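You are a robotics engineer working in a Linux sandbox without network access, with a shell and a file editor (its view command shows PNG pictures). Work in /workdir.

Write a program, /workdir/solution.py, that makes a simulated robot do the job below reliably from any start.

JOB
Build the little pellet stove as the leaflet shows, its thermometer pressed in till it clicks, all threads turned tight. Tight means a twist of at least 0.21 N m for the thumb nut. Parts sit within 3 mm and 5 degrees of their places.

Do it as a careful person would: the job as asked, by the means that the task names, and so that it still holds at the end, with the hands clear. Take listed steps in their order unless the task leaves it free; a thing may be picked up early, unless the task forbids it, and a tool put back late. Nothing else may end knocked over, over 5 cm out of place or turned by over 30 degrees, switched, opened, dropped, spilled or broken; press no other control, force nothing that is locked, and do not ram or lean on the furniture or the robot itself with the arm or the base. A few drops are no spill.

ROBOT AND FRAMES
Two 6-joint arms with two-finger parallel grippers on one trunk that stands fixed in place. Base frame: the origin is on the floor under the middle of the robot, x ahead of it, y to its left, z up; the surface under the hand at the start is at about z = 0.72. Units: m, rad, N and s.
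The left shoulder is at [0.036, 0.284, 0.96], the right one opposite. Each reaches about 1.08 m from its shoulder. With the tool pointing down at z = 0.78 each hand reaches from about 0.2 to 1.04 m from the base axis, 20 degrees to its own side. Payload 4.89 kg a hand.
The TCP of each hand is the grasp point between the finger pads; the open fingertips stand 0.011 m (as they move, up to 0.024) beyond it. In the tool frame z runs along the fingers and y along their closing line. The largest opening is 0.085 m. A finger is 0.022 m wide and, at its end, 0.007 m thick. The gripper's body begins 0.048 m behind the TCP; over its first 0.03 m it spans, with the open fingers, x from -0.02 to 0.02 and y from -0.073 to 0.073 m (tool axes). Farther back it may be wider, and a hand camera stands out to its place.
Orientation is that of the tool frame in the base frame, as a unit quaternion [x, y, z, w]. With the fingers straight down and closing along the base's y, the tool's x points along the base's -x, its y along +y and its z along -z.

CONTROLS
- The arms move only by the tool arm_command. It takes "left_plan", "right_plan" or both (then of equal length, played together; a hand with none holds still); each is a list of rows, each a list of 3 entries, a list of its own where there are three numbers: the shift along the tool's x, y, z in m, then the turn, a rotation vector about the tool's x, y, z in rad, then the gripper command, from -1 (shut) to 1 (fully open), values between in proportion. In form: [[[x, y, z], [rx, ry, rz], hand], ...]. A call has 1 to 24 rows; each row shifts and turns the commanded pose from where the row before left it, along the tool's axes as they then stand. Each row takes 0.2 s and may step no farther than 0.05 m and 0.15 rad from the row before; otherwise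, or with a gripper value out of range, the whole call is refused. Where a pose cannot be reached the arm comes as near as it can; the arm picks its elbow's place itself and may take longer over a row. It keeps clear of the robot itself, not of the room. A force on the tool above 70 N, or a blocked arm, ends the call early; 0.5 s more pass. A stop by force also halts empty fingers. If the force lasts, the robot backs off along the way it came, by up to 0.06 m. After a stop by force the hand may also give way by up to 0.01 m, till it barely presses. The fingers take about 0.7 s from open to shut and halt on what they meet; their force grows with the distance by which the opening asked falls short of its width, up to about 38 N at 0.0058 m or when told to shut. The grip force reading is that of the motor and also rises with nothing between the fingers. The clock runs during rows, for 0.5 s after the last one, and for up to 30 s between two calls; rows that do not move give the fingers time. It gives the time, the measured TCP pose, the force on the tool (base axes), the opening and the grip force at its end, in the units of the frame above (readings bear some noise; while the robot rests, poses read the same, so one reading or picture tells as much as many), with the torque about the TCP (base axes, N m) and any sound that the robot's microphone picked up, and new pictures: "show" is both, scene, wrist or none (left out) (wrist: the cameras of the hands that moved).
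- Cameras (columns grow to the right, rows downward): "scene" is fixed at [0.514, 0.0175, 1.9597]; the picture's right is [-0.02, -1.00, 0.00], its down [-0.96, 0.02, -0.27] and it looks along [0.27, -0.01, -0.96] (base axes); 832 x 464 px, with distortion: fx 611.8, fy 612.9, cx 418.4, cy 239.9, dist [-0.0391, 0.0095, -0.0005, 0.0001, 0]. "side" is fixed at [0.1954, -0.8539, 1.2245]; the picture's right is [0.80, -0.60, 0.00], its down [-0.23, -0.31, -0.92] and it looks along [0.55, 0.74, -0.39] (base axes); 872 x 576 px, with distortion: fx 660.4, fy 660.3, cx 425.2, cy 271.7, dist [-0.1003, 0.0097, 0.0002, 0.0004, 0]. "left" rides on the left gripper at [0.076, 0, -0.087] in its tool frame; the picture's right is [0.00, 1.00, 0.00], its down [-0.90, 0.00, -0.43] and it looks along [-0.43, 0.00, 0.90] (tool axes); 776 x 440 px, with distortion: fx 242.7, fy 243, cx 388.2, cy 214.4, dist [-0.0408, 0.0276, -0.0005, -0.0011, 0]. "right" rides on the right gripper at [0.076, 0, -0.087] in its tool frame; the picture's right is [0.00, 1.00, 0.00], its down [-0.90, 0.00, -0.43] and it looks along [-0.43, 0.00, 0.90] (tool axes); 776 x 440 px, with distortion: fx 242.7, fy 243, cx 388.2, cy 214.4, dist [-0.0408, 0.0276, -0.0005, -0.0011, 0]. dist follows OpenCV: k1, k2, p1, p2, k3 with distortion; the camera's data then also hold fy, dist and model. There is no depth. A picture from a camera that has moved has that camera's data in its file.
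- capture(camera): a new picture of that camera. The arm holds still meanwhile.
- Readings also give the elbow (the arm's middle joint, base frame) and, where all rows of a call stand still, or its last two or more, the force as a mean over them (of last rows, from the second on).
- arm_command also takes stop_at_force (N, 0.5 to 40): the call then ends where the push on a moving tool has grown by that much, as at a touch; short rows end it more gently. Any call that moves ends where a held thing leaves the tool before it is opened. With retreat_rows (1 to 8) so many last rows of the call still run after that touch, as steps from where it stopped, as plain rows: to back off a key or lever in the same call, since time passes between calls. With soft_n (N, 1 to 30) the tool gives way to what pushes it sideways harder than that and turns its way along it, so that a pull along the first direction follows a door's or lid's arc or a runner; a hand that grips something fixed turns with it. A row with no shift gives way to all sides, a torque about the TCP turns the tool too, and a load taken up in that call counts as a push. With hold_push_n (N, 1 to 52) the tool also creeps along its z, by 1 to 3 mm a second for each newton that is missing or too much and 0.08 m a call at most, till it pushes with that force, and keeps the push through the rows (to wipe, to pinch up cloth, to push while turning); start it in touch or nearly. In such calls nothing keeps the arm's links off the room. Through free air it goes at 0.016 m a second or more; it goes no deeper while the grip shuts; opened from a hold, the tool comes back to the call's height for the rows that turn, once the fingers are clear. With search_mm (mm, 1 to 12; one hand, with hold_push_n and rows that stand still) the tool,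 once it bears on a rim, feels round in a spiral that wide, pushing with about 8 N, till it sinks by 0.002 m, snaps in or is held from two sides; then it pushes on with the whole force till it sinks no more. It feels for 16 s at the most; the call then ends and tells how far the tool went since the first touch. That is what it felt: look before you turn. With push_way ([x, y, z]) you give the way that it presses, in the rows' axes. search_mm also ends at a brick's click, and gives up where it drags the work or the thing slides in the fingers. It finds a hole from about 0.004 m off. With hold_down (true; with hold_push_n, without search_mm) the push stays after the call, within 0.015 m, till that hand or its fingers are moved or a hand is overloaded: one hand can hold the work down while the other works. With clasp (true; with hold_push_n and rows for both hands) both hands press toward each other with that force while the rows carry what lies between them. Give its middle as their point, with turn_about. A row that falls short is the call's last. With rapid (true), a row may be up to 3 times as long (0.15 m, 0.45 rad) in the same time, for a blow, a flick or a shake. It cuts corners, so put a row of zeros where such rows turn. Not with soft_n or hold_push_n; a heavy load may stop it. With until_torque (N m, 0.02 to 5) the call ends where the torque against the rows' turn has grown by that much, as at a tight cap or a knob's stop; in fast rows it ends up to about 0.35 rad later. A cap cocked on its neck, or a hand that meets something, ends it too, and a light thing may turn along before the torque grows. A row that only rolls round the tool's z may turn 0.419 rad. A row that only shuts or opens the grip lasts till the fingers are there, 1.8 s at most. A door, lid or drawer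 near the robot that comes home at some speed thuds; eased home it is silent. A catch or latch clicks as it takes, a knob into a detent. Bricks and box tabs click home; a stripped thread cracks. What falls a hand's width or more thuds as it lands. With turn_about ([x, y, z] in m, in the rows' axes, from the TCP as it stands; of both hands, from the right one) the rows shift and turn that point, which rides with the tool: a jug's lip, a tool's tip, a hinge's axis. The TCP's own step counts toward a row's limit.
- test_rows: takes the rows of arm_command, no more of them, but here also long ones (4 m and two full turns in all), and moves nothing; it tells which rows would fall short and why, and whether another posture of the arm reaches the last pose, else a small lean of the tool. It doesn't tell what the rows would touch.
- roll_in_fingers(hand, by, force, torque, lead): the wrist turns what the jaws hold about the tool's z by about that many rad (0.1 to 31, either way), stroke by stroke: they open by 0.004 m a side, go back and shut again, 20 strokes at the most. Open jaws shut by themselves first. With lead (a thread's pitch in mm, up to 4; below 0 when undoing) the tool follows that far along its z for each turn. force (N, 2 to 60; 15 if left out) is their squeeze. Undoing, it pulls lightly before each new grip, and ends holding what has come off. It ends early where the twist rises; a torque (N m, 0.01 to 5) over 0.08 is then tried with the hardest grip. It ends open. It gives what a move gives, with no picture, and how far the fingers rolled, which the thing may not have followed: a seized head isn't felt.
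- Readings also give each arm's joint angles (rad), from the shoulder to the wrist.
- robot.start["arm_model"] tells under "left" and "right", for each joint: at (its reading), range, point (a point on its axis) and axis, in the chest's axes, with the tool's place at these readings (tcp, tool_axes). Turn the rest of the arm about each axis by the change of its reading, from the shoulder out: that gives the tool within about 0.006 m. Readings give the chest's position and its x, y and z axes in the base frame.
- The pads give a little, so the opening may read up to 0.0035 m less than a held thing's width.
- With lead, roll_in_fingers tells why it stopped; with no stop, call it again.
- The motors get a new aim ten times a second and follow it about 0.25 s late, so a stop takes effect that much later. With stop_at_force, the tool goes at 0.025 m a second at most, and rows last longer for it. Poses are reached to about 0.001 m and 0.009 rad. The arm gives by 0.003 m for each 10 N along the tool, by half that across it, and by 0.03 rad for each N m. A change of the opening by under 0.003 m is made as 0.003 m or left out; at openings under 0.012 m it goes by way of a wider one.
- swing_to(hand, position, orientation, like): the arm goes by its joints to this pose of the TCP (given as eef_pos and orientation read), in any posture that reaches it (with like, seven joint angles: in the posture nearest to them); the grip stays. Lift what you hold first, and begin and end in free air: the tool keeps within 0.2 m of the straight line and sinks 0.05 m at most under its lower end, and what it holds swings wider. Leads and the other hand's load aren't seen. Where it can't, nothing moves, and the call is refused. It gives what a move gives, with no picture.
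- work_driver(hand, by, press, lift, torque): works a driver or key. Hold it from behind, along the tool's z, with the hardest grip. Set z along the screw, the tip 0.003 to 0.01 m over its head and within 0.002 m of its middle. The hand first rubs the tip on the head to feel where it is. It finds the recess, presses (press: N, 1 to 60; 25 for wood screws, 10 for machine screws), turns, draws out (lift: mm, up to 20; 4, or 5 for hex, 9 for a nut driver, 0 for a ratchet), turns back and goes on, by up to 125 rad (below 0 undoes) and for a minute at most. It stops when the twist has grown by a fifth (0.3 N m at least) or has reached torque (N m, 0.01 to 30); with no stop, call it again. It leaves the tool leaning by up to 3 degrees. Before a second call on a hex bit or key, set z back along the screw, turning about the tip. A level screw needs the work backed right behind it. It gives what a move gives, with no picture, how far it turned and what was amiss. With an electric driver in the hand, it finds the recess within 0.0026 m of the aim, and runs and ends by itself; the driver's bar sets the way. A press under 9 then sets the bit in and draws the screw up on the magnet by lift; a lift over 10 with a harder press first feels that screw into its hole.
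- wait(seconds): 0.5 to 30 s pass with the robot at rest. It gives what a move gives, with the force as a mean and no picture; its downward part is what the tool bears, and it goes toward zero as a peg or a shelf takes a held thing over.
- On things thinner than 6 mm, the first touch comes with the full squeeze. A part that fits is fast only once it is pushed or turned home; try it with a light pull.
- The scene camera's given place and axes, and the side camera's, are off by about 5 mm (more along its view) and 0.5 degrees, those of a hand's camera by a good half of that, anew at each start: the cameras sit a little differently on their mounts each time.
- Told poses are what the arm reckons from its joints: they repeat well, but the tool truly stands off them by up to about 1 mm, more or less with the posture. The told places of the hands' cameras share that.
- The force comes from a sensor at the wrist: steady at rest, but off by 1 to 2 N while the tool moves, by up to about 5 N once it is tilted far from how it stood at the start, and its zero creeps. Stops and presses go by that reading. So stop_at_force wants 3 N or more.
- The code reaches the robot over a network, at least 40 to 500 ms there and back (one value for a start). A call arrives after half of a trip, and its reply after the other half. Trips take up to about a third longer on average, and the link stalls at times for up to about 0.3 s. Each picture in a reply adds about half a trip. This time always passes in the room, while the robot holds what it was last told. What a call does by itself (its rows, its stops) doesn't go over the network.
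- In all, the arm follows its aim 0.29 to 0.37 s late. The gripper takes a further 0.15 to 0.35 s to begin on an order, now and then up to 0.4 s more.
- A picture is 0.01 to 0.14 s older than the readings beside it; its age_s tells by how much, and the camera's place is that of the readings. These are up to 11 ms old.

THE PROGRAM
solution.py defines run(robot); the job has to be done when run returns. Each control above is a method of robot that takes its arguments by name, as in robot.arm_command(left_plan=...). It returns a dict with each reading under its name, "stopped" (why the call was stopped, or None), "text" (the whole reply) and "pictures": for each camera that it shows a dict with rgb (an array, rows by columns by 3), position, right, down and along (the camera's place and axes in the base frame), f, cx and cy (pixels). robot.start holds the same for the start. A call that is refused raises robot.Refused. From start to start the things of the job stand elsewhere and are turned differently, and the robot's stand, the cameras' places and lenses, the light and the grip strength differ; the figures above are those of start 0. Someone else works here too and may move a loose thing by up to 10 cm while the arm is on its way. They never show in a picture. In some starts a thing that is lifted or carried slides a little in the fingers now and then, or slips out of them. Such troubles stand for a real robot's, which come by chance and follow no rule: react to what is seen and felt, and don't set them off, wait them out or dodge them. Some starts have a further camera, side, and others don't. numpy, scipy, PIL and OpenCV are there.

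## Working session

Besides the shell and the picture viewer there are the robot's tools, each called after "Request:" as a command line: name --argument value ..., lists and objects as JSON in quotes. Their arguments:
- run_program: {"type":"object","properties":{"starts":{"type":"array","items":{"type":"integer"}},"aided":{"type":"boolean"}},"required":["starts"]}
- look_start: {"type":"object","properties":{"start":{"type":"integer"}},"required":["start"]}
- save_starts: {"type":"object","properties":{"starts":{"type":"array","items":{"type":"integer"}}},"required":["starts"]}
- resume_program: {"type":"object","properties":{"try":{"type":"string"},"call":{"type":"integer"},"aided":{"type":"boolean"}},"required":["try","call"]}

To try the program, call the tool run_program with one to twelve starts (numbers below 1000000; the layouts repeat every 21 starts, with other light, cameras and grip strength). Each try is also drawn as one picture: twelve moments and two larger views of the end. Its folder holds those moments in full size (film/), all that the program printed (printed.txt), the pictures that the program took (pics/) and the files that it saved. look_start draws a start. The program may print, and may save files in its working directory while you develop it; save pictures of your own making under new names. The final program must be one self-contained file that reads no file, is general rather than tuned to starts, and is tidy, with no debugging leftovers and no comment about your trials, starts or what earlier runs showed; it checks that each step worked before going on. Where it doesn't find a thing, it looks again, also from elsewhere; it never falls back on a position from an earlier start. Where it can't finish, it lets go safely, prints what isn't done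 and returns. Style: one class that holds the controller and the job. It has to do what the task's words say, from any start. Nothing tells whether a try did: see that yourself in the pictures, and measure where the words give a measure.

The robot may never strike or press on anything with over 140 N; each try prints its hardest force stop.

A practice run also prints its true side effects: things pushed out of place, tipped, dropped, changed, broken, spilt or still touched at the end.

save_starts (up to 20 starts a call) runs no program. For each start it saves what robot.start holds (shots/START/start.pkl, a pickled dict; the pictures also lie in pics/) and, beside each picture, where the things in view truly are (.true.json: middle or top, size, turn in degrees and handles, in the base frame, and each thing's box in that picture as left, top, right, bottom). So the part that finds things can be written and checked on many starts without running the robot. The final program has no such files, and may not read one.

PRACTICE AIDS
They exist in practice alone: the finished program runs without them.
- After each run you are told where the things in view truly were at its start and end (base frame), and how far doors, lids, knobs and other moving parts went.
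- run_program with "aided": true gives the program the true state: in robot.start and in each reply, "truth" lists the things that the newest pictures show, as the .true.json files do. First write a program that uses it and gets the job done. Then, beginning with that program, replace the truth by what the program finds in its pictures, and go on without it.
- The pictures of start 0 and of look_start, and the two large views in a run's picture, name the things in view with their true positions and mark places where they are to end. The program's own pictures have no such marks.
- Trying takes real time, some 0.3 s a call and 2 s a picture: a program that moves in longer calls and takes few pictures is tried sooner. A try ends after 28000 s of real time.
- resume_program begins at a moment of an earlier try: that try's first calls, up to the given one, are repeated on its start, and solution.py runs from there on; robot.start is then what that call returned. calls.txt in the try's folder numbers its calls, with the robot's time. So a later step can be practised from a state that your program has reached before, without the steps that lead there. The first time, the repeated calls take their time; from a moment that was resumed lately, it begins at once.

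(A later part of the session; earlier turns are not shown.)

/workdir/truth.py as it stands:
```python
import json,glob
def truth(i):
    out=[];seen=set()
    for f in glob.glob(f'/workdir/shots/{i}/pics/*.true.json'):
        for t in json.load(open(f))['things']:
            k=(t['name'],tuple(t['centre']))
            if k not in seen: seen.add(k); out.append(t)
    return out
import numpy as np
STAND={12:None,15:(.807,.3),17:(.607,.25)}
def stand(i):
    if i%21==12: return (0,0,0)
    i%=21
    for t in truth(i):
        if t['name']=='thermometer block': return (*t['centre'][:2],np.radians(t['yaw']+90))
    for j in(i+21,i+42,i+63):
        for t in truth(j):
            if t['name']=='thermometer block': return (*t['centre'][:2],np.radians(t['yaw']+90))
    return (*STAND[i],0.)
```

```bash
cd /workdir; wc -l src/*.py; cat src/e_find.py
```

```text
   235 src/a_geometry.py
   104 src/b_models.py
   207 src/c_arm.py
    58 src/c_steps.py
   307 src/c_vision.py
   206 src/d_control.py
   255 src/e_find.py
   409 src/f_job.py
   422 src/g_seat.py
    43 src/z_dev.py
  2246 total
    def hands_for(self, point):
        return sorted(SIDES, key=lambda hand: bearing(hand, point)[1] - 0.1 * (hand == self.hand))

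    def look_at(self, point, reach, hands=None, roll=0.0):
        """Brings a hand's camera to this distance from the point and takes a picture; None if no hand can."""
        hands = hands or self.hands_for(point)
        for lean, hand, turn in product(np.radians(np.arange(0, 61, 15)), hands, (0, 0.5, -0.5)):
            heading = bearing(hand, point)[0] + 0.15 * SIDES[hand] + turn
            pose = frame(turn=Z * heading) @ frame(turn=Y * -lean) @ frame(turn=Z * roll) @ DOWN
            pose[:3, 3] = point - pose[:3, :3] @ (LENS + reach * np.array([-0.17, 0, 0.985]))
            if self.clearance(hand, [pose], WIDEST) > 0.025:
                self.use(hand)
                self.opening[hand] = WIDEST
                self.travel(pose)
                return self.look()
        return None

    def look_across(self, tool):
        """A picture of what lies under this pose of the tool with the hand turned well aside, if there is room for that."""
        for lift, roll in product((0.02, 0.06, 0.11), (1.4, 0.9)):
            poses = [shifted(tool @ frame(turn=Z * roll * side), Z * lift) for side in (1, -1)]
            poses = [pose for pose in poses if self.clearance(self.hand, [pose], self.opening[self.hand]) > 0.015]
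            if poses:
                self.travel(min(poses, key=lambda pose: posture(self.hand, pose).strain))
                return [self.look()]
        return []

    def rate(self, thing, views, pose, freely=False):
        """Fits a loose thing to the views from this pose on, at its height and tilt or else freely.

        Gives the pose and how surely the thing is there (0 to 1).
        """
        spins = thing.name in ROUND and lean_of(pose) < 0.3
        sways = thing.name in PLATE_PLACES and not has_fallen(pose)
        slack, pivot, others = (0.01, 0.01, 0.0003, 0, 0.05 * sways, 0 if spins else 0.06), None, self.scenery(thing)
        if freely:
            slack, pivot = (0.008, 0.008, 0.008, 0.15, 0.15, 0 if spins else 0.1), frame(middle_of(thing.shape, pose))
        elif has_fallen(pose):
            slack, pivot = (0.01, 0.01, 0.0003, 0, 0, 0 if spins else 0.15), frame(middle_of(thing.shape, pose))
        found, share = fit(views, thing.shape, pose, slack, others, (14, 8) * freely + (10, 5, 2.5, 1.5)[freely:], pivot=pivot)
        shown = max(visible_edges(view, thing.shape, found, others).part for view in views)
        sureness = share * colour_match(views, thing.shape, found, others) * min(1.0, shown / 0.35)
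        if thing.name == 'thermometer' and views[-1].mount is not self.mounts['scene'] and not has_fallen(pose):
            found = read_needle(views[-1], found)
        return found if freely else shifted(found, Z * (pose[2, 3] - found[2, 3])), sureness

    def is_vacant(self, thing, pose):
        """Whether no other known thing is where this one would be. Only what stands on the table needs the room above."""
        if thing.name == 'nut' and self.done and size(self.misfit(STEPS[len(self.done)], pose)[0][:2]) < 0.003:
            return True
        if tilt_of(pose) > 0.1 or not on_table(thing.shape, pose):
            middle = middle_of(thing.shape, pose)
            core = middle + np.multiply.outer((0.3, 0.6), carry(pose, thing.shape.points[::3]) - middle).reshape(-1, 3)
            return all(np.mean(distance(shape, carry(inverse(place), core)) < -0.001) < 0.25
                       for shape, place in self.scenery(thing) + self.room())
        own = footprint(thing.shape, [pose], 0)
        others = [footprint(shape, [place], 0) for shape, place in self.scenery(thing) if on_table(shape, place)]
        return all(overlap(own, other) < 0.3 * min(cv2.contourArea(own), cv2.contourArea(other)) for other in others)

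    def proposals(self, thing, view, rest, area, half, swing=np.pi):
        """Vacant poses in an area of the view for a thing that lies as rest says, turned by swing at most."""
        sides = LIKE_SIDES.get(thing.name, 1) if lean_of(rest) < 0.3 else 1
        pitch = 0.2 if thing.name in ROUND else 0.07
        steps = round(min(swing, np.pi / sides) / pitch) if sides < 24 else 0
        proposed = propose(view, thing.shape, rest, np.arange(-steps, steps + 1) * pitch, area, half)
        return (pose for pose in islice(proposed, 60) if self.is_vacant(thing, pose))

    def find(self, thing, view, area, half, rests=(np.eye(4),), swing=np.pi, guesses=(), enough=0.4):
        """Searches an area of the view for a thing, turned by swing at most. Tells whether it is there."""
        poses = list(guesses)
        for rest in rests:
            poses += islice(self.proposals(thing, view, rest, area, half, swing), 3)
        if rests and swing == np.pi and thing.name in ('base', 'hood', 'full rack'):
            poses += [pose @ frame(turn=Z * np.pi) for pose in poses[:3]]
        rated = [self.rate(thing, [view], pose) for pose in poses]
        pose, sureness = surest(r for r in rated if self.is_vacant(thing, r[0]))
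        LOG(f'  find {thing.name} {sureness:.2f} of', np.round([r[1] for r in rated], 2), POSE(pose), TRUE(thing.name, pose)) #D
        found = sureness > enough * (0.8 if thing.name in ('base', 'hopper') else 1)
        if found:
            thing.pose, thing.known = pose, True
        return found

    def find_near(self, thing, view):
        """Finds a thing at or near its last place, and brings the places of its neighbours up to date."""
        area = ground_of(thing.pose)
        rests = [inverse(area) @ thing.pose]
        found = (self.find(thing, view, area, (0, 0), (), guesses=[thing.pose], enough=0.27 if has_fallen(thing.pose) else 0.55)
                 or self.find(thing, view, area, (0.025, 0.025), rests, 0.15, enough=0.65)
                 or self.find(thing, view, area, (0.13, 0.13), rests, guesses=[thing.pose]))
        for other in self.things:
            if not among(other, (thing, self.base, self.load)) and other.known and apart(other.pose, area) < 0.2:
                pose, sureness = self.rate(other, [view], other.pose)
                other.pose = pose if sureness > 0.55 else other.pose
        return found

    def falls_of(self, thing):
        """The ways in which a lost thing may lie; before the work has begun, it stands as it was laid out."""
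        return FALLS[thing.name] if thing.name in FALLS and self.home is not None else [np.eye(4)]

    def sightings(self, thing, view, area, half, heaped=True):
        """Where a lost thing may lie in an area of the view, any way up, also on other things: (pose, sureness), best first."""
        ground = relief(self.scenery(thing), 0.005)
        grid = carry(area, [(x, y, 0) for x in np.linspace(-1, 1, 41) * half[0] for y in np.linspace(-1, 1, 41) * half[1]])
        levels, counts = np.unique(np.rint((ground(grid) - TABLE) / 0.011) * 0.011, return_counts=True)
        falls, heaped = self.falls_of(thing), heaped and self.home is not None
        poses = [thing.taken_at] + [self.seat_of(step) for step in STEPS[len(self.done):][:1] if step.name == thing.name]
        for rest in falls:
            poses += islice(self.proposals(thing, view, rest, area, half), 2 if len(falls) > 1 else 5)
        for level, rest in product([levels[k] for k in np.argsort(-counts)[:5] if levels[k] and counts[k] > 25 and heaped], falls[:3]):
            poses += islice((pose for pose in self.proposals(thing, view, rest, shifted(area, Z * level), half)
                             if np.mean(abs(ground(carry(pose, thing.shape.points)) - TABLE - level) < 0.012) > 0.25), 2)
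        rated = (self.rate(thing, [view], pose) for pose in poses)
        return sorted((r for r in rated if self.is_vacant(thing, r[0])), key=lambda r: -r[1])

    def inspect(self, thing, spot, again=True):
        """Looks closely round a spot, and from three sides at what looks like the thing. Gives its pose and the sureness.

        If it showed clearly at first and then no more, it may have been moved, and is looked for once again.
        """
        reach = 0.16 + 0.7 * size(thing.shape.high - thing.shape.low)
        view = self.look_at(spot, max(0.25, reach))
        seen = view and self.sightings(thing, view, flat(*spot[:2]), (0.15, 0.15))
        LOG('  glance', *['%.2f/%d/%s' % (s, np.degrees(tilt_of(p)), (middle_of(thing.shape, p) * 1e3).round()) for p, s in (seen or [])[:4]]) #D
        if not seen or seen[0][1] < 0.22:
            return None, 0.0
        middle = middle_of(thing.shape, seen[0][0])
        aims = (middle + np.append(0.3 * reach * direction(bearing(self.hand, middle)[0] + turn), 0) for turn in (1.3, -1.3, np.pi))
        views = list(filter(None, (self.look_at(aim, 0.8 * reach) for aim in aims))) or [view]
        seen = seen[:3] + self.sightings(thing, views[-1], flat(*middle[:2]), (0.04, 0.04))[:6]
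        rated = [self.rate(thing, views, pose) for pose, _ in seen]
        likeliest = surest(rated)[0]
        ground = flat(*middle_of(thing.shape, likeliest)[:2], yaw_of(likeliest), lowest(thing.shape, likeliest))
        for rest, turn in product(self.falls_of(thing), np.arange(12) * np.pi / 6):
            if thing.name in ROUND and lean_of(rest) > 0.3:
                rated.append(self.rate(thing, views, ground @ frame(turn=Z * turn) @ rest))
        best = max(sureness for _, sureness in rated)
        for pose, _ in sorted(rated, key=lambda r: -r[1])[:6] if thing.name in STAGES and self.home is not None else ():
            askew, sureness = self.rate(thing, views, pose, freely=True)
            if lowest(thing.shape, askew) > TABLE - 0.003 and sureness > best + 0.09 * on_table(thing.shape, askew):
                rated.append((askew, sureness))
        LOG('  inspect', *['%.2f/%d/%d' % (s, np.degrees(tilt_of(p)), (lowest(thing.shape, p) - TABLE) * 1e3) for p, s in sorted(rated, key=lambda r: -r[1])[:10]]) #D
        pose, sureness = surest(r for r in rated if self.is_vacant(thing, r[0]))
        LOG('  inspected', thing.name, round(sureness, 2), POSE(pose), 'tilt', None if pose is None else round(np.degrees(tilt_of(pose))), TRUE(thing.name, pose)) #D
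        return self.inspect(thing, middle, False) if again and sureness < 0.38 and seen[0][1] > 0.5 else (pose, sureness)

    def search(self, thing):
        """Looks for a thing where it last was, then all over the table from above, then with the hands' cameras."""
        LOG('search', thing.name) #D
        area, half = (flat(*self.middle[:2]), (0.6, 0.6)) if self.table is None else (self.table, TABLE_HALF)
        thing.known, last = False, np.append(middle_of(thing.shape, thing.pose)[:2], TABLE + 0.02)

        def spots():
            yield last
            view = self.overview()
            seen = self.sightings(thing, view, area, half, heaped=False)
            LOG('  overview', *['%.2f/%d/%s' % (s, np.degrees(tilt_of(p)), (middle_of(thing.shape, p) * 1e3).round()) for p, s in seen[:6]]) #D
            yield from (middle_of(thing.shape, pose) for pose, sureness in seen if sureness > 0.2)
            grid = carry(area, [(x, y, 0.02) for x in (-0.28, -0.03, 0.22) for y in np.linspace(-0.48, 0.48, 5)])
            yield from sorted(grid, key=lambda spot: size(spot - last))

        visited, pose, sureness = [], None, 0.0
        for spot in spots():
            if all(size(spot - other) > 0.06 for other in visited):
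                visited.append(spot)
                pose, sureness = surest([(pose, sureness), self.inspect(thing, spot)])
                if sureness > 0.38:
                    break
        if sureness < (0.38 if self.home is None else 0.28):
            raise RuntimeError(f'the {thing.name} is nowhere to be seen')
        thing.pose, thing.known = pose, True

    def add(self, name, pose=None):
        known, pose = pose is not None, flat(*self.middle[:2]) if pose is None else pose
        thing = Record(name=name, shape=SHAPES[name], known=known, pose=pose, taken_at=pose)
        self.things.append(thing)
        return thing

    def find_table(self, view):
        """Fits the table's outline round the base, and picks resting places for the hands that keep off the wall."""
        self.table, share = fit([view], TOP, ground_of(self.base.pose), (0.01, 0.01, 0, 0, 0, 0.01), self.scenery())
        LOG('table', POSE(inverse(self.base.pose) @ self.table), round(share, 2)) #D
        for hand in SIDES:
            poses = (self.rest_pose(hand, heading * SIDES[hand]) for heading in np.arange(-0.3, -1.2, -0.15))
            self.rests[hand] = next((p for p in poses if self.clearance(hand, [p], WIDEST) > 0.035), self.rests[hand])

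    def survey(self):
        """Finds the base, the table and all the parts."""
        self.things = []
        for hand in SIDES:
            self.use(hand)
            self.rest()
        view = self.overview()
        self.base = self.add('base')
        if not self.find(self.base, view, flat(*self.middle[:2]), (0.6, 0.6)):
            self.search(self.base)
        self.find_table(view)
        for hand in SIDES:
            self.hand = hand
            self.note(self.reply)
            self.rest()
        seen = self.base.pose
        self.find_base()
        view.mount.fix = inverse(view.told) @ self.base.pose @ inverse(seen) @ camera_pose(view)
        fit([view], self.base.shape, self.base.pose, np.zeros(6), reaches=(3, 2, 1.5), calibrate=True)
        self.find_table(view)
        view = self.overview()
        missing = []
        for name in ('hood', 'full rack', *['brick'] * 4, 'grate', 'hopper', 'nut', 'nut', 'stand', 'lid', 'thermometer',
                     'cowl', 'chimney'):
            if not self.find(self.add(name), view, self.table, TABLE_HALF):
                missing.append(self.things[-1])
        for thing in missing:
            thing.pose = next(self.proposals(thing, view, np.eye(4), self.table, TABLE_HALF), thing.pose)
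            self.search(thing)
        rack = self.named('full rack')[0]
        rack.name, rack.shape = 'rack', SHAPES['rack']
        for name, place in PLATE_PLACES.items():
            self.add(name, rack.pose @ place)
        self.calibrate()
        self.home, self.places = self.base.pose, (self.base.pose,) * 2

    def named(self, name):
        return [thing for thing in self.things if thing.name == name]

    def find_base(self, hands=None, reaches=(0.27, 0.33, 0.39)):
        """Looks at the base from near by and finds its pose. Gives the view."""
        for reach in reaches:
            view = self.look_at(carry(self.base.pose, Z * self.base.shape.high[2] / 2), reach, hands)
            if view and self.find_near(self.base, view):
                return view
        raise RuntimeError('the base does not show where it should be')

    def calibrate(self):
        """Finds how the hands' cameras truly sit, from pictures of the base with each hand turned to all sides."""
        base = self.base
        for hand in self.hands_for(base.pose[:3, 3])[::-1]:
            views = [self.look_at(carry(base.pose, Z * 0.03), reach, [hand], roll)
                     for reach, roll in ((0.2, 1.9), (0.3, 0.6), (0.2, -0.6), (0.27, -1.9))]
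            views = [view for view in views if view]
            if len(views) < 3:
                continue
            mount, before, results = self.mounts[hand], self.mounts[hand].fix, []
            for depth in (0, -0.007, 0.007, -0.013, 0.013):
                mount.fix = before @ frame(Z * depth)
                pose, share = fit(views, base.shape, base.pose, (0.01, 0.01, 0, 0, 0, 0.05), self.scenery(base),
                                  (14, 10, 6, 3, 2, 1.5, 1.5), calibrate=True)
                LOG('calibrated', hand, len(views), round(share, 2), POSE(mount.fix), POSE(pose)) #D
                results.append((share, pose, mount.fix))
                if share > 0.62:
                    break
            share, pose, fix = max(results, key=lambda result: result[0])
            if share < 0.45:
                mount.fix = before
                raise RuntimeError('the pictures of the base do not agree')
            base.pose, mount.fix = pose, fix
```

```bash
cd /workdir; cat tmp/off.py; cat lg.sh; cat build.py; cat simall.sh; ls runs | tail -15
```

```text
import sys,glob,pickle,time; sys.path.insert(0,'/workdir')
exec(''.join(open(f).read() for f in sorted(glob.glob('/workdir/src/[a-y]*.py')))+open('/workdir/src/z_dev.py').read())
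from truth import *
def LOG(*a): pass
def tpose(t):
    k=NAMES[t['name']]; sh=SHAPES[k]; P=flat(*t['centre'][:2],np.radians(t['yaw']+90),t['centre'][2])@frame(turn=Y*-np.radians(t['tilt']))
    mid=(sh.low+sh.high)/2
    if k=='cowl': mid=np.array([0,0,.0225])
    return k,P@frame(-mid)
def world(i):
    b=StoveBuilder(Record(start=pickle.load(open(f'/workdir/shots/{i}/start.pkl','rb'))))
    s=stand(i)
    if i%21==12: home=flat(.58,-.6,np.radians(-46))
    else: home=flat(*s)@frame((.1265,-.17,0))
    b.base=b.add('base',home); b.base.seated=True; b.table=b.home=home
    b.add('stand',home@frame((-.1265,.17,0)))
    T={}
    for j in (i,i+21,i+42,i+63):
        for t in truth(j):
            if t['name'] in NAMES and NAMES[t['name']]!='stand' and not any(n==t['name'] and size(np.subtract(c,t['centre']))<.012 for n,c in T): T[t['name'],tuple(t['centre'])]=t
    for t in T.values():
        k,P=tpose(t); b.add(k,P if k in PLATE_PLACES else ground_of(P))
    if b.named('guard'): b.add('rack',ground_of(b.named('guard')[0].pose@inverse(PLATE_PLACES['guard'])))
    for hand in SIDES:
        poses = (b.rest_pose(hand, heading * SIDES[hand]) for heading in np.arange(-0.3, -1.2, -0.15))
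        b.rests[hand] = next((p for p in poses if b.clearance(hand, [p], WIDEST) > 0.035), b.rests[hand])
    return b
def state(run,n):
    b=StoveBuilder(Record(start=pickle.load(open('/workdir/shots/0/start.pkl','rb'))))
    c,d=pickle.load(open(f'/workdir/runs/{run}/state_{n}.pkl','rb')); b.__dict__.update(d)
    for t in b.things: t.shape=SHAPES[t.name]; t.taken_at=t.pose
    b.done=STEPS[:len(b.done)]
    b.base.shape = model(BASE + [moved(s, st.place[:3, 3]) for st in b.done for s in SHAPES[st.name].solids], 5)
    return b
def snap(run,n):
    d=pickle.load(open(f'/workdir/runs/{run}/snaps/{n:04d}.pkl','rb'))
    b=StoveBuilder(Record(start=pickle.load(open('/workdir/shots/0/start.pkl','rb'))))
    b.hand,b.tools,b.width,b.in_hand,b.table=d['hand'],d['tools'],d['width'],d['in_hand'],d['table']; b.done=STEPS[:d['done']]
    for name,pose,known,held in d['things']:
        t=b.add(name,pose); t.known=known
        if held: b.load=t
        if name=='base': b.base=t; t.shape=model(BASE + [moved(s, st.place[:3, 3]) for st in b.done for s in SHAPES[st.name].solids], 5)
    v=Record(**d['view']); v.image=cv2.imread(f'/workdir/runs/{run}/snaps/{n:04d}.png')[...,::-1].astype('f4')+12.5
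    v.hands=[(gripper(round(min(WIDEST,b.width),3)),b.tools[h]) for h in ([b.hand] if d['camera'] in SIDES else SIDES)]
    b.mounts[d['camera']]=v.mount; DEV.truth=d['truth']
    return b,v
#!/bin/bash
# lg.sh RUN [from-call] [to-call]; V=1 verbose
awk -v f=${2:-0} -v t=${3:-99999} '{n=substr($1,2)+0; if (n>=f && n<=t) print}' runs/$1/log.txt | { if [ -z "$V" ]; then grep -vE "    probe|    snug|last look|  width|miss |\* arm_command \{'stop_at_force': (4|10|18|25)\}|\* arm_command \{'hold_push|\* roll_in"; else cat; fi; } | sed -e "s/the force on the tool changed by as much as was asked.*/force/" -e 's/ | -\?0.00 -\?0.00 / | /g' -e 's/ tilt 0//' -e 's/; the commanded.*//' | cut -c1-${W:-170}
import sys,glob,re
src=''.join(open(f).read() for f in sorted(glob.glob('/workdir/src/[a-y]*.py')))
if sys.argv[1:]==['final']:
    out=''.join(l for l in src.splitlines(True) if not l.rstrip().endswith('#D'))
else:
    out=src+open('/workdir/src/z_dev.py').read()+'\n'+(open(sys.argv[1]).read() if sys.argv[1:] else '')
open('/workdir/solution.py','w').write(out); compile(out,'solution.py','exec'); print(len(out.splitlines()),'lines')
#!/bin/bash
cd /workdir; a=(); b=(); k=0; for i in "$@"; do ((k++%2)) && a+=($i) || b+=($i); done
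OMP_NUM_THREADS=1 ./py tmp/sim.py "${a[@]}" > tmp/sim_a.txt 2>&1 & OMP_NUM_THREADS=1 ./py tmp/sim.py "${b[@]}" > tmp/sim_b.txt 2>&1; wait
cat tmp/sim_a.txt tmp/sim_b.txt | sed -e 's/ 720.0 | -\?0.00 -\?0.00 / /; s/ 0.0 | -\?0.00 -\?0.00 / /g; s/tilt 0 //' | grep -v "trying again" | cut -c1-140
041_start243
042_start243
043_start243
044_start252
044_start253
044_start255
044_start257
044_start258
044_start259
044_start260
044_start261
044_start262
044_start264
044_start267
044_start271
```

```bash
cd /workdir; V=1 W=230 ./lg.sh 044_start267 | head -70; ls runs/044_start267/snaps | head -40
```

```text
[3]   find base 0.22 of [0.22 0.17 0.16 0.15 0.16 0.11] (425.5 458.3 720.0 | 91.56) 
[3] search base
[5]   glance 0.07/0/[736. 144. 778.] 0.06/0/[743. 168. 778.] 0.05/0/[734.  84. 778.] 0.05/0/[700. 156. 778.]
[7]   overview 0.22/0/[427. 456. 778.] 0.17/0/[391. 455. 778.] 0.16/0/[420. 285. 778.] 0.16/0/[423. 580. 778.] 0.13/0/[419.  63. 778.] 0.01/0/[596.  33. 778.]
[9]   glance 0.06/0/[569. 458. 778.] 0.05/0/[562. 548. 778.] 0.05/0/[549. 423. 778.] 0.05/0/[573. 600. 778.]
[11]   glance 0.38/0/[923. 125. 778.] 0.17/0/[882. 155. 778.] 0.16/0/[948. 130. 778.] 0.14/0/[924. 114. 778.]
[17]   inspect 0.29/0/19 0.28/0/19 0.16/0/19 0.16/0/19 0.15/0/19 0.14/0/19 0.14/0/19 0.12/0/19 0.02/0/19
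[17]   inspected base 0.29 (929.2 126.5 720.0 | 0.09) 
[20]   glance 0.05/0/[ 667. -351.  778.] 0.05/0/[ 706. -338.  778.] 0.04/0/[ 691. -301.  778.] 0.04/0/[ 718. -319.  778.]
[23]   glance 0.09/0/[663. 221. 778.] 0.09/0/[663. 196. 778.] 0.08/0/[663. 166. 778.] 0.08/0/[663. 129. 778.]
[25]   glance 0.10/0/[386. 182. 778.] 0.10/0/[324. 181. 778.] 0.09/0/[385. 128. 778.] 0.08/0/[385. -15. 778.]
[28]   glance 0.09/0/[880. -62. 778.] 0.08/0/[974. -88. 778.] 0.07/0/[843. -78. 778.] 0.07/0/[ 903. -309.  778.]
[31]   glance 0.42/0/[927. 128. 778.] 0.40/0/[927. 129. 778.] 0.37/0/[924. 128. 778.] 0.19/0/[857. 128. 778.]
[37]   inspect 0.28/0/19 0.28/0/19 0.28/0/19 0.28/0/19 0.28/0/19 0.17/0/19 0.15/0/19 0.14/0/19 0.01/0/19
[37]   inspected base 0.28 (929.9 126.7 720.0 | 0.07) 
[40]   glance 0.10/0/[ 390. -246.  778.] 0.09/0/[ 391. -212.  778.] 0.09/0/[ 361. -200.  778.] 0.08/0/[ 361. -157.  778.]
[43]   glance 0.11/0/[384. 294. 778.] 0.10/0/[354. 306. 778.] 0.09/0/[354. 352. 778.] 0.08/0/[302. 346. 778.]
[46]   glance 0.06/0/[ 666. -363.  778.] 0.05/0/[ 636. -413.  778.] 0.04/0/[ 713. -368.  778.] 0.04/0/[ 723. -331.  778.]
[49]   glance 0.05/0/[604. 650. 778.] 0.04/0/[559. 609. 778.] 0.03/0/[712. 651. 778.] 0.03/0/[642. 651. 778.]
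[52]   glance 0.08/0/[ 934. -337.  778.] 0.07/0/[ 847. -339.  778.] 0.07/0/[ 822. -414.  778.] 0.06/0/[ 880. -337.  778.]
[55]   glance 0.05/0/[900. 648. 778.] 0.04/0/[870. 365. 778.] 0.04/0/[883. 645. 778.] 0.04/0/[944. 657. 778.]
[58]   glance 0.05/0/[ 230. -368.  778.] 0.05/0/[ 230. -324.  778.] 0.01/0/[601.  30. 778.]
[61]   glance 0.04/0/[475. 590. 778.] 0.04/0/[460. 520. 778.] 0.04/0/[457. 660. 778.] 0.03/0/[455. 649. 778.]
[61] SETBACK the base is nowhere to be seen
[61] == checkpoint setback t 270.9 real 492
[64]   find base 0.24 of [0.23 0.24 0.13 0.13 0.13 0.13] (378.9 458.6 720.0 | 90.33) 
[64] search base
[66]   glance 0.08/0/[732. 151. 778.] 0.06/0/[738. 178. 778.] 0.06/0/[688. 173. 778.] 0.04/0/[731.  72. 778.]
[68]   overview 0.23/0/[377. 457. 778.] 0.22/0/[428. 456. 778.] 0.18/0/[415. 456. 778.] 0.15/0/[423. 580. 778.] 0.13/0/[419.  62. 778.] 0.01/0/[598.  33. 778.]
[70]   glance 0.15/0/[249. 481. 778.] 0.08/0/[266. 493. 778.] 0.08/0/[285. 606. 778.] 0.07/0/[336. 435. 778.]
[72]   glance 0.40/0/[923. 126. 778.] 0.17/0/[927. 131. 778.] 0.16/0/[924. 126. 778.] 0.16/0/[948. 130. 778.]
[78]   inspect 0.27/0/19 0.27/0/19 0.15/0/19 0.14/0/19 0.14/0/19 0.14/0/19 0.14/0/19 0.12/0/19 0.01/0/19
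[78]   inspected base 0.27 (929.0 126.5 720.0 | 0.06) 
[81]   glance 0.06/0/[ 667. -351.  778.] 0.03/0/[ 685. -281.  778.] 0.03/0/[ 692. -311.  778.] 0.03/0/[ 700. -329.  778.]
[84]   glance 0.08/0/[662. 130. 778.] 0.08/0/[663. 172. 778.] 0.08/0/[663. 234. 778.] 0.08/0/[663. 198. 778.]
[86]   glance 0.09/0/[386. 167. 778.] 0.08/0/[386. -14. 778.] 0.07/0/[385.  29. 778.] 0.06/0/[385.  90. 778.]
[89]   glance 0.07/0/[864. -64. 778.] 0.07/0/[ 900. -301.  778.] 0.05/0/[ 878. -326.  778.] 0.04/0/[894. -64. 778.]
[92]   glance 0.38/0/[926. 128. 778.] 0.34/0/[925. 130. 778.] 0.23/0/[854. 128. 778.] 0.23/0/[857. 128. 778.]
[98]   inspect 0.28/0/19 0.28/0/19 0.28/0/19 0.28/0/19 0.19/0/19 0.16/0/19 0.15/0/19 0.14/0/19 0.01/0/19
[98]   inspected base 0.28 (929.2 126.9 720.0 | -0.04) 
[101]   glance 0.10/0/[ 391. -246.  778.] 0.09/0/[ 360. -100.  778.] 0.09/0/[ 390. -212.  778.] 0.08/0/[ 360. -148.  778.]
[104]   glance 0.12/0/[385. 293. 778.] 0.11/0/[354. 307. 778.] 0.10/0/[355. 254. 778.] 0.09/0/[354. 343. 778.]
[107]   glance 0.06/0/[ 666. -363.  778.] 0.04/0/[ 716. -370.  778.] 0.04/0/[ 636. -409.  778.] 0.04/0/[ 722. -408.  778.]
[110]   glance 0.05/0/[604. 650. 778.] 0.05/0/[634. 605. 778.] 0.05/0/[570. 606. 778.] 0.04/0/[654. 650. 778.]
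[113]   glance 0.08/0/[ 931. -335.  778.] 0.06/0/[ 913. -335.  778.] 0.06/0/[ 880. -337.  778.] 0.05/0/[ 842. -341.  778.]
[116]   glance 0.06/0/[964. 648. 778.] 0.06/0/[878. 367. 778.] 0.05/0/[924. 364. 778.] 0.04/0/[896. 646. 778.]
[119]   glance 0.06/0/[ 229. -324.  778.] 0.00/0/[595.  27. 778.]
[122]   glance 0.05/0/[464. 664. 778.] 0.04/0/[475. 590. 778.] 0.04/0/[431. 499. 778.] 0.04/0/[458. 523. 778.]
[122] SETBACK the base is nowhere to be seen
[122] == checkpoint setback t 550.0 real 851
[125]   find base 0.23 of [0.22 0.23 0.13 0.14 0.13 0.13] (392.1 458.4 720.0 | 91.04) 
[125] search base
[127]   glance 0.07/0/[734. 152. 778.] 0.06/0/[693. 171. 778.] 0.06/0/[668. 154. 778.] 0.05/0/[720. 151. 778.]
[129]   overview 0.22/0/[372. 456. 778.] 0.21/0/[425. 455. 778.] 0.17/0/[398. 455. 778.] 0.14/0/[389. 188. 778.] 0.13/0/[419.  63. 778.] 0.01/0/[598.  32. 778.]
[131]   glance 0.11/0/[233. 606. 778.] 0.10/0/[226. 513. 778.] 0.08/0/[264. 509. 778.] 0.08/0/[337. 436. 778.]
[133]   glance 0.34/0/[924. 123. 778.] 0.18/0/[925. 123. 778.] 0.17/0/[928. 132. 778.] 0.17/0/[948. 126. 778.]
[139]   inspect 0.28/0/19 0.28/0/19 0.28/0/19 0.15/0/19 0.15/0/19 0.15/0/19 0.14/0/19 0.13/0/19 0.01/0/19
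[139]   inspected base 0.28 (929.1 127.0 720.0 | 0.38) 
[142]   glance 0.05/0/[ 667. -351.  778.] 0.03/0/[ 683. -283.  778.] 0.03/0/[ 689. -308.  778.] 0.03/0/[ 706. -348.  778.]
[145]   glance 0.08/0/[664. 241. 778.] 0.08/0/[663. 126. 778.] 0.08/0/[634. 411. 778.] 0.07/0/[665. 173. 778.]
[147]   glance 0.11/0/[386. 180. 778.] 0.09/0/[325. 180. 778.] 0.08/0/[385. -16. 778.] 0.06/0/[386. 133. 778.]
[150]   glance 0.08/0/[975. -92. 778.] 0.07/0/[864. -64. 778.] 0.06/0/[890. -64. 778.] 0.06/0/[841. -71. 778.]
[153]   glance 0.42/0/[926. 128. 778.] 0.39/0/[926. 129. 778.] 0.37/0/[925. 128. 778.] 0.23/0/[855. 128. 778.]
[159]   inspect 0.29/0/19 0.29/0/19 0.29/0/19 0.29/0/19 0.29/0/19 0.15/0/19 0.15/0/19 0.14/0/19 0.02/0/19
[159]   inspected base 0.29 (929.5 127.0 720.0 | -0.01) 
[162]   glance 0.11/0/[ 389. -247.  778.] 0.10/0/[ 390. -175.  778.] 0.08/0/[ 391. -215.  778.] 0.08/0/[ 360. -153.  778.]
[165]   glance 0.12/0/[384. 313. 778.] 0.10/0/[218. 393. 778.] 0.10/0/[354. 305. 778.] 0.07/0/[305. 340. 778.]
[168]   glance 0.06/0/[ 666. -363.  778.] 0.05/0/[ 696. -363.  778.] 0.04/0/[ 636. -408.  778.] 0.04/0/[ 720. -331.  778.]
[171]   glance 0.06/0/[634. 605. 778.] 0.06/0/[634. 650. 778.] 0.06/0/[604. 650. 778.] 0.05/0/[659. 650. 778.]
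[174]   glance 0.08/0/[ 933. -336.  778.] 0.07/0/[ 825. -414.  778.] 0.06/0/[ 811. -409.  778.] 0.06/0/[ 920. -336.  778.]
0003.pkl
0003.png
0005.pkl
0005.png
0007.pkl
0007.png
0009.pkl
0009.png
0011.pkl
0011.png
0013.pkl
0013.png
0015.pkl
0015.png
0017.pkl
0017.png
0020.pkl
0020.png
0023.pkl
0023.png
0025.pkl
0025.png
0028.pkl
0028.png
0031.pkl
0031.png
0033.pkl
0033.png
0035.pkl
0035.png
0037.pkl
0037.png
0040.pkl
0040.png
0043.pkl
0043.png
0046.pkl
0046.png
0049.pkl
0049.png
```

```bash
cd /workdir; cat src/c_vision.py
```

```text
# ---------------------------------------------------------------- pictures

def camera_pose(view):
    """Where the camera stood: its told place with the correction found for its mount."""
    return view.told @ view.mount.fix


def project(view, points):
    """The pixels of points that are given in the camera's frame."""
    x, y = (points[:, :2] / np.maximum(points[:, 2:], 1e-3)).T
    k1, k2, p1, p2, k3 = view.dist
    r2 = np.minimum(x * x + y * y, view.widest)
    gain = 1 + r2 * (k1 + r2 * (k2 + r2 * k3))
    return np.c_[x * gain + 2 * p1 * x * y + p2 * (r2 + 2 * x * x),
                 y * gain + 2 * p2 * x * y + p1 * (r2 + 2 * y * y)] * view.focal + view.centre


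def make_view(picture, mount, hands):
    """A picture with its camera's data, and the hands (model, pose) that may hide things in it."""
    u, _, vt = np.linalg.svd(np.array([picture['right'], picture['down'], picture['along']], float).T)
    told = frame(picture['position'])
    told[:3, :3] = u @ vt
    image = cv2.GaussianBlur(np.asarray(picture['rgb'], np.float32), (0, 0), 0.7)
    focal = np.array([picture['f'], picture.get('fy', picture['f'])])
    centre = np.array([picture['cx'], picture['cy']])
    return Record(image=image + 12, told=told, mount=mount, hands=hands, focal=focal, centre=centre, grey=None,
                  dist=np.array(picture.get('dist', np.zeros(5)), float), widest=1.2 * np.sum((centre / focal) ** 2))


def sample(image, pixels):
    """The picture's values at these pixels, an array of any shape by two."""
    listed = pixels.reshape(len(pixels), -1, 2).astype(np.float32)
    values = cv2.remap(image, listed, None, cv2.INTER_LINEAR, borderMode=cv2.BORDER_REPLICATE)
    return values.reshape(*pixels.shape[:-1], -1)


def shades(view, points):
    """The logarithms of the picture's colours at these points (base frame), an array of any shape by three."""
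    pixels = project(view, carry(inverse(camera_pose(view)), points.reshape(-1, 3)))
    return np.log(sample(view.image, pixels.reshape(*points.shape[:-1], 2)))


def commonest(shade):
    """The middle of the densest cluster among these shades."""
    spots = np.c_[shade[:, [0, 2]] - shade[:, 1:2], shade.mean(1) / 5]
    near = size(spots[:, None] - spots[None]) < 0.045
    return np.median(shade[near[near.sum(1).argmax()]], 0)


def likeness(view, shade, paint, upward):
    """How much these shades look like a paint (0 to 1) on a face whose normal points so far upward."""
    paint = np.where((paint == SHEET) & (upward > 0.5), STEEL, paint)
    red, green, blue = np.moveaxis(shade - view.grey, -1, 0)
    colour = np.stack([red - green, blue - green, (red + green + blue) / 3 + 0.35 * (upward < 0.5)], -1)
    spread = COLOURS[paint, 3:] + np.multiply.outer(upward < 0.5, (0.03, 0.03, 0.12))
    return np.exp(-0.5 * np.mean(((colour - COLOURS[paint, :3]) / spread) ** 2, -1))


def telling(paints):
    """How much the colour of each paint counts: little for bare steel, which looks like the table."""
    return np.where(paints == STEEL, 0.2, 1.0)


def in_sight(view, points, others=(), border=4):
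    """Which points (base frame) lie in the picture, hidden neither by a hand nor by the other things."""
    camera = camera_pose(view)
    local = carry(inverse(camera), points)
    pixels = project(view, local)
    rows, columns = view.image.shape[:2]
    seen = (local[:, 2] > 0.03) & np.all((pixels > border) & (pixels < (columns - border, rows - border)), 1)
    for shape, pose in (*view.hands, *others):
        if seen.any():
            eye = carry(inverse(pose), camera[:3, 3])
            rays = carry(inverse(pose), points[seen]) - eye
            seen[seen] = trace(shape, eye, unit(rays))[0] > size(rays) - 0.002
    return seen


def facing_edges(shape, pose, eye):
    """The model's edge points that show from the eye, with their tangents and the directions across them.

    Each also has the sign of the contrast expected across it (0: unknown), a weight that is low for bare steel, which
    mirrors what is round it, and tells whether the paint changes there.
    """
    eye = carry(inverse(pose), eye)
    points, tangents = outline_points(shape, eye)
    reach = size(points - eye)
    across = np.cross(unit(points - eye), tangents)
    slant = size(across)
    across = unit(across)
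    (d0, n0, p0), (d1, n1, p1) = (trace(shape, eye, unit(points + across * side - eye)) for side in (-2e-4, 2e-4))
    nearer = np.minimum(d0, d1)
    bold = (p0 != p1) | np.isinf(d0 + d1)
    shows = bold | (abs(d0.clip(0, 9) - d1.clip(0, 9)) > 0.004) | (np.sum(n0 * n1, 1) < 0.9)
    keep = (nearer - reach < 0.003) & (reach - nearer < 0.0045) & (slant > 0.25) & shows
    tones = [np.where(np.isfinite(d), TONES[p] + 0.5 * (n @ pose[2, :3] - 1), 0.0)
             for d, n, p in ((d0, n0, p0), (d1, n1, p1))]
    contrast = np.nan_to_num(tones[1] - tones[0])
    weight = np.where(((p0 == STEEL) | np.isinf(d0)) & ((p1 == STEEL) | np.isinf(d1)), 0.3, 1.0)
    return [values[keep] for values in (points, tangents, across, np.sign(contrast) * (abs(contrast) > 0.3), weight, bold)]


def facing_surface(shape, pose, eye, count=400):
    """Points spread over the side of the model that shows from the eye, with their paints and how they face up."""
    eye = carry(inverse(pose), eye)
    rays = unit(np.random.default_rng(0).uniform(shape.low, shape.high, (count, 3)) - eye)
    depths, normals, paints = trace(shape, eye, rays)
    hit = np.isfinite(depths)
    return eye + rays[hit] * depths[hit, None], paints[hit], normals[hit] @ pose[2, :3]


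def visible_edges(view, shape, pose, others=()):
    """Those facing edges that lie in the view and that nothing hides."""
    *facing, _ = facing_edges(shape, pose, camera_pose(view)[:3, 3])
    seen = in_sight(view, carry(pose, facing[0]), others)
    points, tangents, across, sign, weight = (values[seen] for values in facing)
    return Record(view=view, points=points, tangents=tangents, across=across, sign=sign, weight=weight,
                  part=seen.sum() / max(1, len(seen)))


def edge_pixels(edges, pose, camera=None):
    """Where the edge points fall in their view, and the unit normals of the edges there."""
    local = inverse(camera_pose(edges.view) if camera is None else camera) @ pose
    pixels, ahead, aside = (project(edges.view, carry(local, edges.points + 1e-4 * way))
                            for way in (0, edges.tangents, edges.across))
    normals = unit(ahead - pixels)[:, ::-1] * (1, -1)
    return pixels, normals * np.sign(np.sum(normals * (aside - pixels), 1))[:, None]


def edge_profiles(edges, pixels, normals, reach):
    """How strongly the picture shows the expected edge at each half pixel along each normal."""
    steps = np.arange(-reach - 1, reach + 1.1, 0.5)
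    lines = pixels[:, None] + steps[:, None] * normals[:, None]
    along = normals[:, None, ::-1] * (1, -1)
    values = sum(sample(edges.view.image, lines + k * along) for k in (-1.5, 0, 1.5)) / 3
    level = cv2.blur(values, (21, 1), borderType=cv2.BORDER_REFLECT)
    slope = (values[:, 2:] - values[:, :-2]) / level[:, 1:-1]
    grey = slope.mean(2)
    colour = (size(slope - grey[..., None]) - 0.012).clip(0)
    grey = np.where(edges.sign[:, None] == 0, abs(grey), (grey * edges.sign[:, None]).clip(0))
    return steps[1:-1], np.hypot(grey, colour)


def match_edges(edges, pose, reach):
    """For each edge point the pixel of the best edge near it, its normal, how clear it is (0 to 1) and the profile."""
    pixels, normals = edge_pixels(edges, pose)
    steps, strength = edge_profiles(edges, pixels, normals, reach)
    before, middle, after = strength[:, :-2], strength[:, 1:-1], strength[:, 2:]
    clear = np.where((middle >= before) & (middle > after), middle ** 2 / (middle ** 2 + FAINT ** 2), 0)
    best = np.argmax(clear * middle ** 0.25 * np.exp(-0.7 * (steps[1:-1] / reach) ** 2), 1)
    before, middle, after, clear = (v[np.arange(len(best)), best] for v in (before, middle, after, clear))
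    offset = steps[1:-1][best] + (0.25 * (before - after) / np.minimum(before - 2 * middle + after, -1e-9)).clip(-1, 1)
    return pixels + normals * offset[:, None], normals, clear, strength


def best_jump(strength, slopes, spread, reach):
    """The step that brings most edge points onto edges, found by breeding ever finer trial steps from the best ones."""
    widths = np.linalg.cholesky(np.linalg.inv(slopes.T @ slopes / len(slopes) * (3 / reach) ** 2 + np.diag(spread ** -2.0)))
    random = np.random.default_rng(0)
    few = random.permutation(len(slopes))[:400]
    merit, slopes = (strength / (strength + 4 * FAINT))[few], slopes[few]
    trials = np.zeros((1, len(spread)))
    for count, scale, keep in ((2000, 1.5, 40), (1000, 0.6, 25), (700, 0.35, 12), (400, 0.2, 1)):
        changes = random.normal(size=(count, len(spread))) * random.uniform(0, scale, (count, 1)) @ widths.T
        trials = np.vstack([trials, np.resize(trials, changes.shape) + changes])
        places = np.rint(2 * (trials @ slopes.T + reach)).astype(int).clip(0, merit.shape[1] - 1)
        scores = merit[np.arange(len(few)), places].mean(1) - 0.003 * np.sum((trials / spread) ** 2, 1)
        trials = trials[np.argsort(-scores)[:keep]]
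    return trials[0]


def fit(views, shape, pose, slack, others=(), reaches=(5, 2.5, 1.5), calibrate=False, pivot=None):
    """Moves the model till its edges lie on those of the pictures.

    slack is how far it may shift and turn along the axes of pivot (left out: level axes at its own origin). With
    calibrate the cameras' mounts are corrected too. Gives the pose and the share of the edge points that were found.
    """
    pivot = frame(pose[:3, 3], Z * yaw_of(pose)) if pivot is None else pivot
    mounts = list({id(v.mount): v.mount for v in views}.values()) if calibrate else []
    spread = np.concatenate([slack] + [m.slack for m in mounts])
    free = np.flatnonzero(spread)
    start, state, share = inverse(pivot) @ pose, np.zeros(len(spread)), 0.0
    for k, mount in enumerate(mounts, 1):
        state[6 * k:6 * k + 6] = *mount.fix[:3, 3], *turn_of(mount.fix)

    def apply(values):
        for k, mount in enumerate(mounts, 1):
            mount.fix = frame(*values[6 * k:6 * k + 6].reshape(2, 3))
        return pivot @ frame(values[:3], values[3:6]) @ start

    def misses(values):
        moved = apply(values)
        return np.concatenate([np.sum((project(e.view, carry(inverse(camera_pose(e.view)) @ moved, e.points))
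                                       - found) * normals, 1) for e, (found, normals, *_) in zip(all_edges, matches)])

    for reach in reaches:
        all_edges = [e for e in (visible_edges(v, shape, pose, others) for v in views) if len(e.points) > 5]
        if not all_edges:
            return pose, 0.0
        matches = [match_edges(e, pose, reach) for e in all_edges]
        weight = np.concatenate([e.weight for e in all_edges])
        clear = np.concatenate([m[2] for m in matches]) * weight / weight.mean()
        miss = misses(state)
        slopes = np.array([(misses(state + 1e-5 * np.eye(len(state))[k]) - miss) / 1e-5 for k in free]).T
        step, trust = np.zeros(len(free)), min(1.0, 40 * len(matches) / len(miss))
        if reach > 3.5:
            step = best_jump(np.vstack([m[3] for m in matches]), slopes, spread[free], reach)
        else:
            for _ in range(6):
                weights = trust * clear / (1 + ((miss + slopes @ step) / (0.35 * reach)) ** 2) ** 2
                step = -np.linalg.solve((slopes.T * weights) @ slopes + np.diag(spread[free] ** -2.0),
                                        (slopes.T * weights) @ miss + state[free] / spread[free] ** 2)
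        state[free] += step
        pose = apply(state)
        share = float(np.mean(clear * (abs(miss + slopes @ step) < 1.0)))
    return pose, share


def colour_match(views, shape, pose, others=()):
    """How well the model's paints agree with the pictures (0 to 1)."""
    total = count = 0.0
    for view in views:
        points, paints, upward = facing_surface(shape, pose, camera_pose(view)[:3, 3])
        points = carry(pose, points)
        weights = telling(paints) * in_sight(view, points, others)
        total += weights @ likeness(view, shades(view, points), paints, upward)
        count += weights.sum()
    return total / max(1.0, count)


def surest(sightings):
    """Of several poses, each with how sure it is, the surest."""
    return max(sightings, key=lambda sighting: sighting[1], default=(None, 0.0))


def read_needle(view, pose):
    """The thermometer's pose, turned about its stem so that it has the needle where the picture shows it."""
    angles = np.radians(np.arange(360))
    spokes = np.insert(direction(angles).T[:, None] * np.linspace(0.004, 0.01, 7)[:, None], 2, 0.037, 2)
    shade = shades(view, carry(pose, spokes))
    redness = (0.5 * shade[..., 0] - shade[..., 1]).mean(1)
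    redness = sum(np.roll(redness, k) * (7 - abs(k)) for k in range(-6, 7)) / 49
    if redness.max() - np.median(redness) < 0.04:
        return pose
    return pose @ frame(turn=Z * (angles[redness.argmax()] - NEEDLE))


def propose(view, shape, rest, angles, area, half):
    """Poses of a model that lies on the table as rest says, turned by one of the angles: the likeliest first.

    The search covers half[0] by half[1] to either side of the pose area. The picture is laid flat at the heights of
    the model's points, and each of them votes with the edge or the colour that it finds there.
    """
    radius = size(carry(rest, shape.points)[:, :2]).max()
    cell = max(0.0025, radius / 30)
    rim = int(radius / cell) + 2
    xs, ys = (np.arange(-int(h / cell) - rim, int(h / cell) + rim + 1) * cell for h in half)
    ground = carry(area, np.stack(np.meshgrid(xs, ys, 0.0, indexing='ij'), -1)[:, :, 0])
    inner = ground[rim:-rim, rim:-rim]
    eye = camera_pose(view)[:3, 3]

    @cache
    def layer(level):
        points = ground + Z * level
        coarse = in_sight(view, points[::4, ::4].reshape(-1, 3)).reshape(points[::4, ::4].shape[:2])
        shade = shades(view, points)
        slopes = [cv2.Sobel(shade, cv2.CV_32F, dx, 1 - dx) / 8 for dx in (0, 1)]
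        return shade, slopes, coarse.repeat(4, 0).repeat(4, 1)[:len(xs), :len(ys)]

    @cache
    def edge_cue(level, sector):
        _, (along_x, along_y), seen = layer(level)
        cos, sin = np.cos(sector * np.pi / 12), np.sin(sector * np.pi / 12)
        strength = (size(along_y * cos - along_x * sin) - 1.5 * size(along_x * cos + along_y * sin)).clip(0)
        return np.where(seen, strength / (strength + 0.06), 0.15).astype(np.float32)

    @cache
    def paint_cue(level, paint, upward):
        shade, _, seen = layer(level)
        return np.where(seen, likeness(view, shade, paint, upward), 0.3).astype(np.float32)

    def votes(points, weights, cue, *keys):
        total, count = np.zeros(inner.shape[:2], np.float32), min(60, len(points))
        chosen = np.searchsorted(np.cumsum(weights), (np.arange(count) + 0.5) * weights.sum() / max(1, count))
        for k in chosen:
            row, column = np.rint(points[k, :2] / cell).astype(int) + rim
            level = round(points[k, 2] / 2 / cell) * 2 * cell
            total += cue(level, *(key[k] for key in keys))[row:row + len(total), column:column + total.shape[1]]
        return total / max(1, count)

    scores = []
    for angle in angles:
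        lying = frame(turn=Z * angle) @ rest
        points, tangents, *_, weights, bold = facing_edges(shape, area @ lying, eye)
        tangents = tangents @ lying[:3, :3].T
        level = bold & (abs(tangents[:, 2]) < 0.4)
        sectors = np.rint(np.arctan2(tangents[level, 1], tangents[level, 0]) * 12 / np.pi).astype(int) % 12
        surface, paints, upward = facing_surface(shape, area @ lying, eye)
        scores.append(votes(carry(lying, points[level]), weights[level], edge_cue, sectors)
                      * votes(carry(lying, surface), telling(paints), paint_cue, paints, upward > 0.5))
    best, turns = np.max(scores, 0), np.argmax(scores, 0)
    while best.max() > 0.1:
        row, column = np.unravel_index(best.argmax(), best.shape)
        yield area @ frame((xs[row + rim], ys[column + rim], 0), Z * angles[turns[row, column]]) @ rest
        best[size(inner - inner[row, column]) < 0.02] = 0
```

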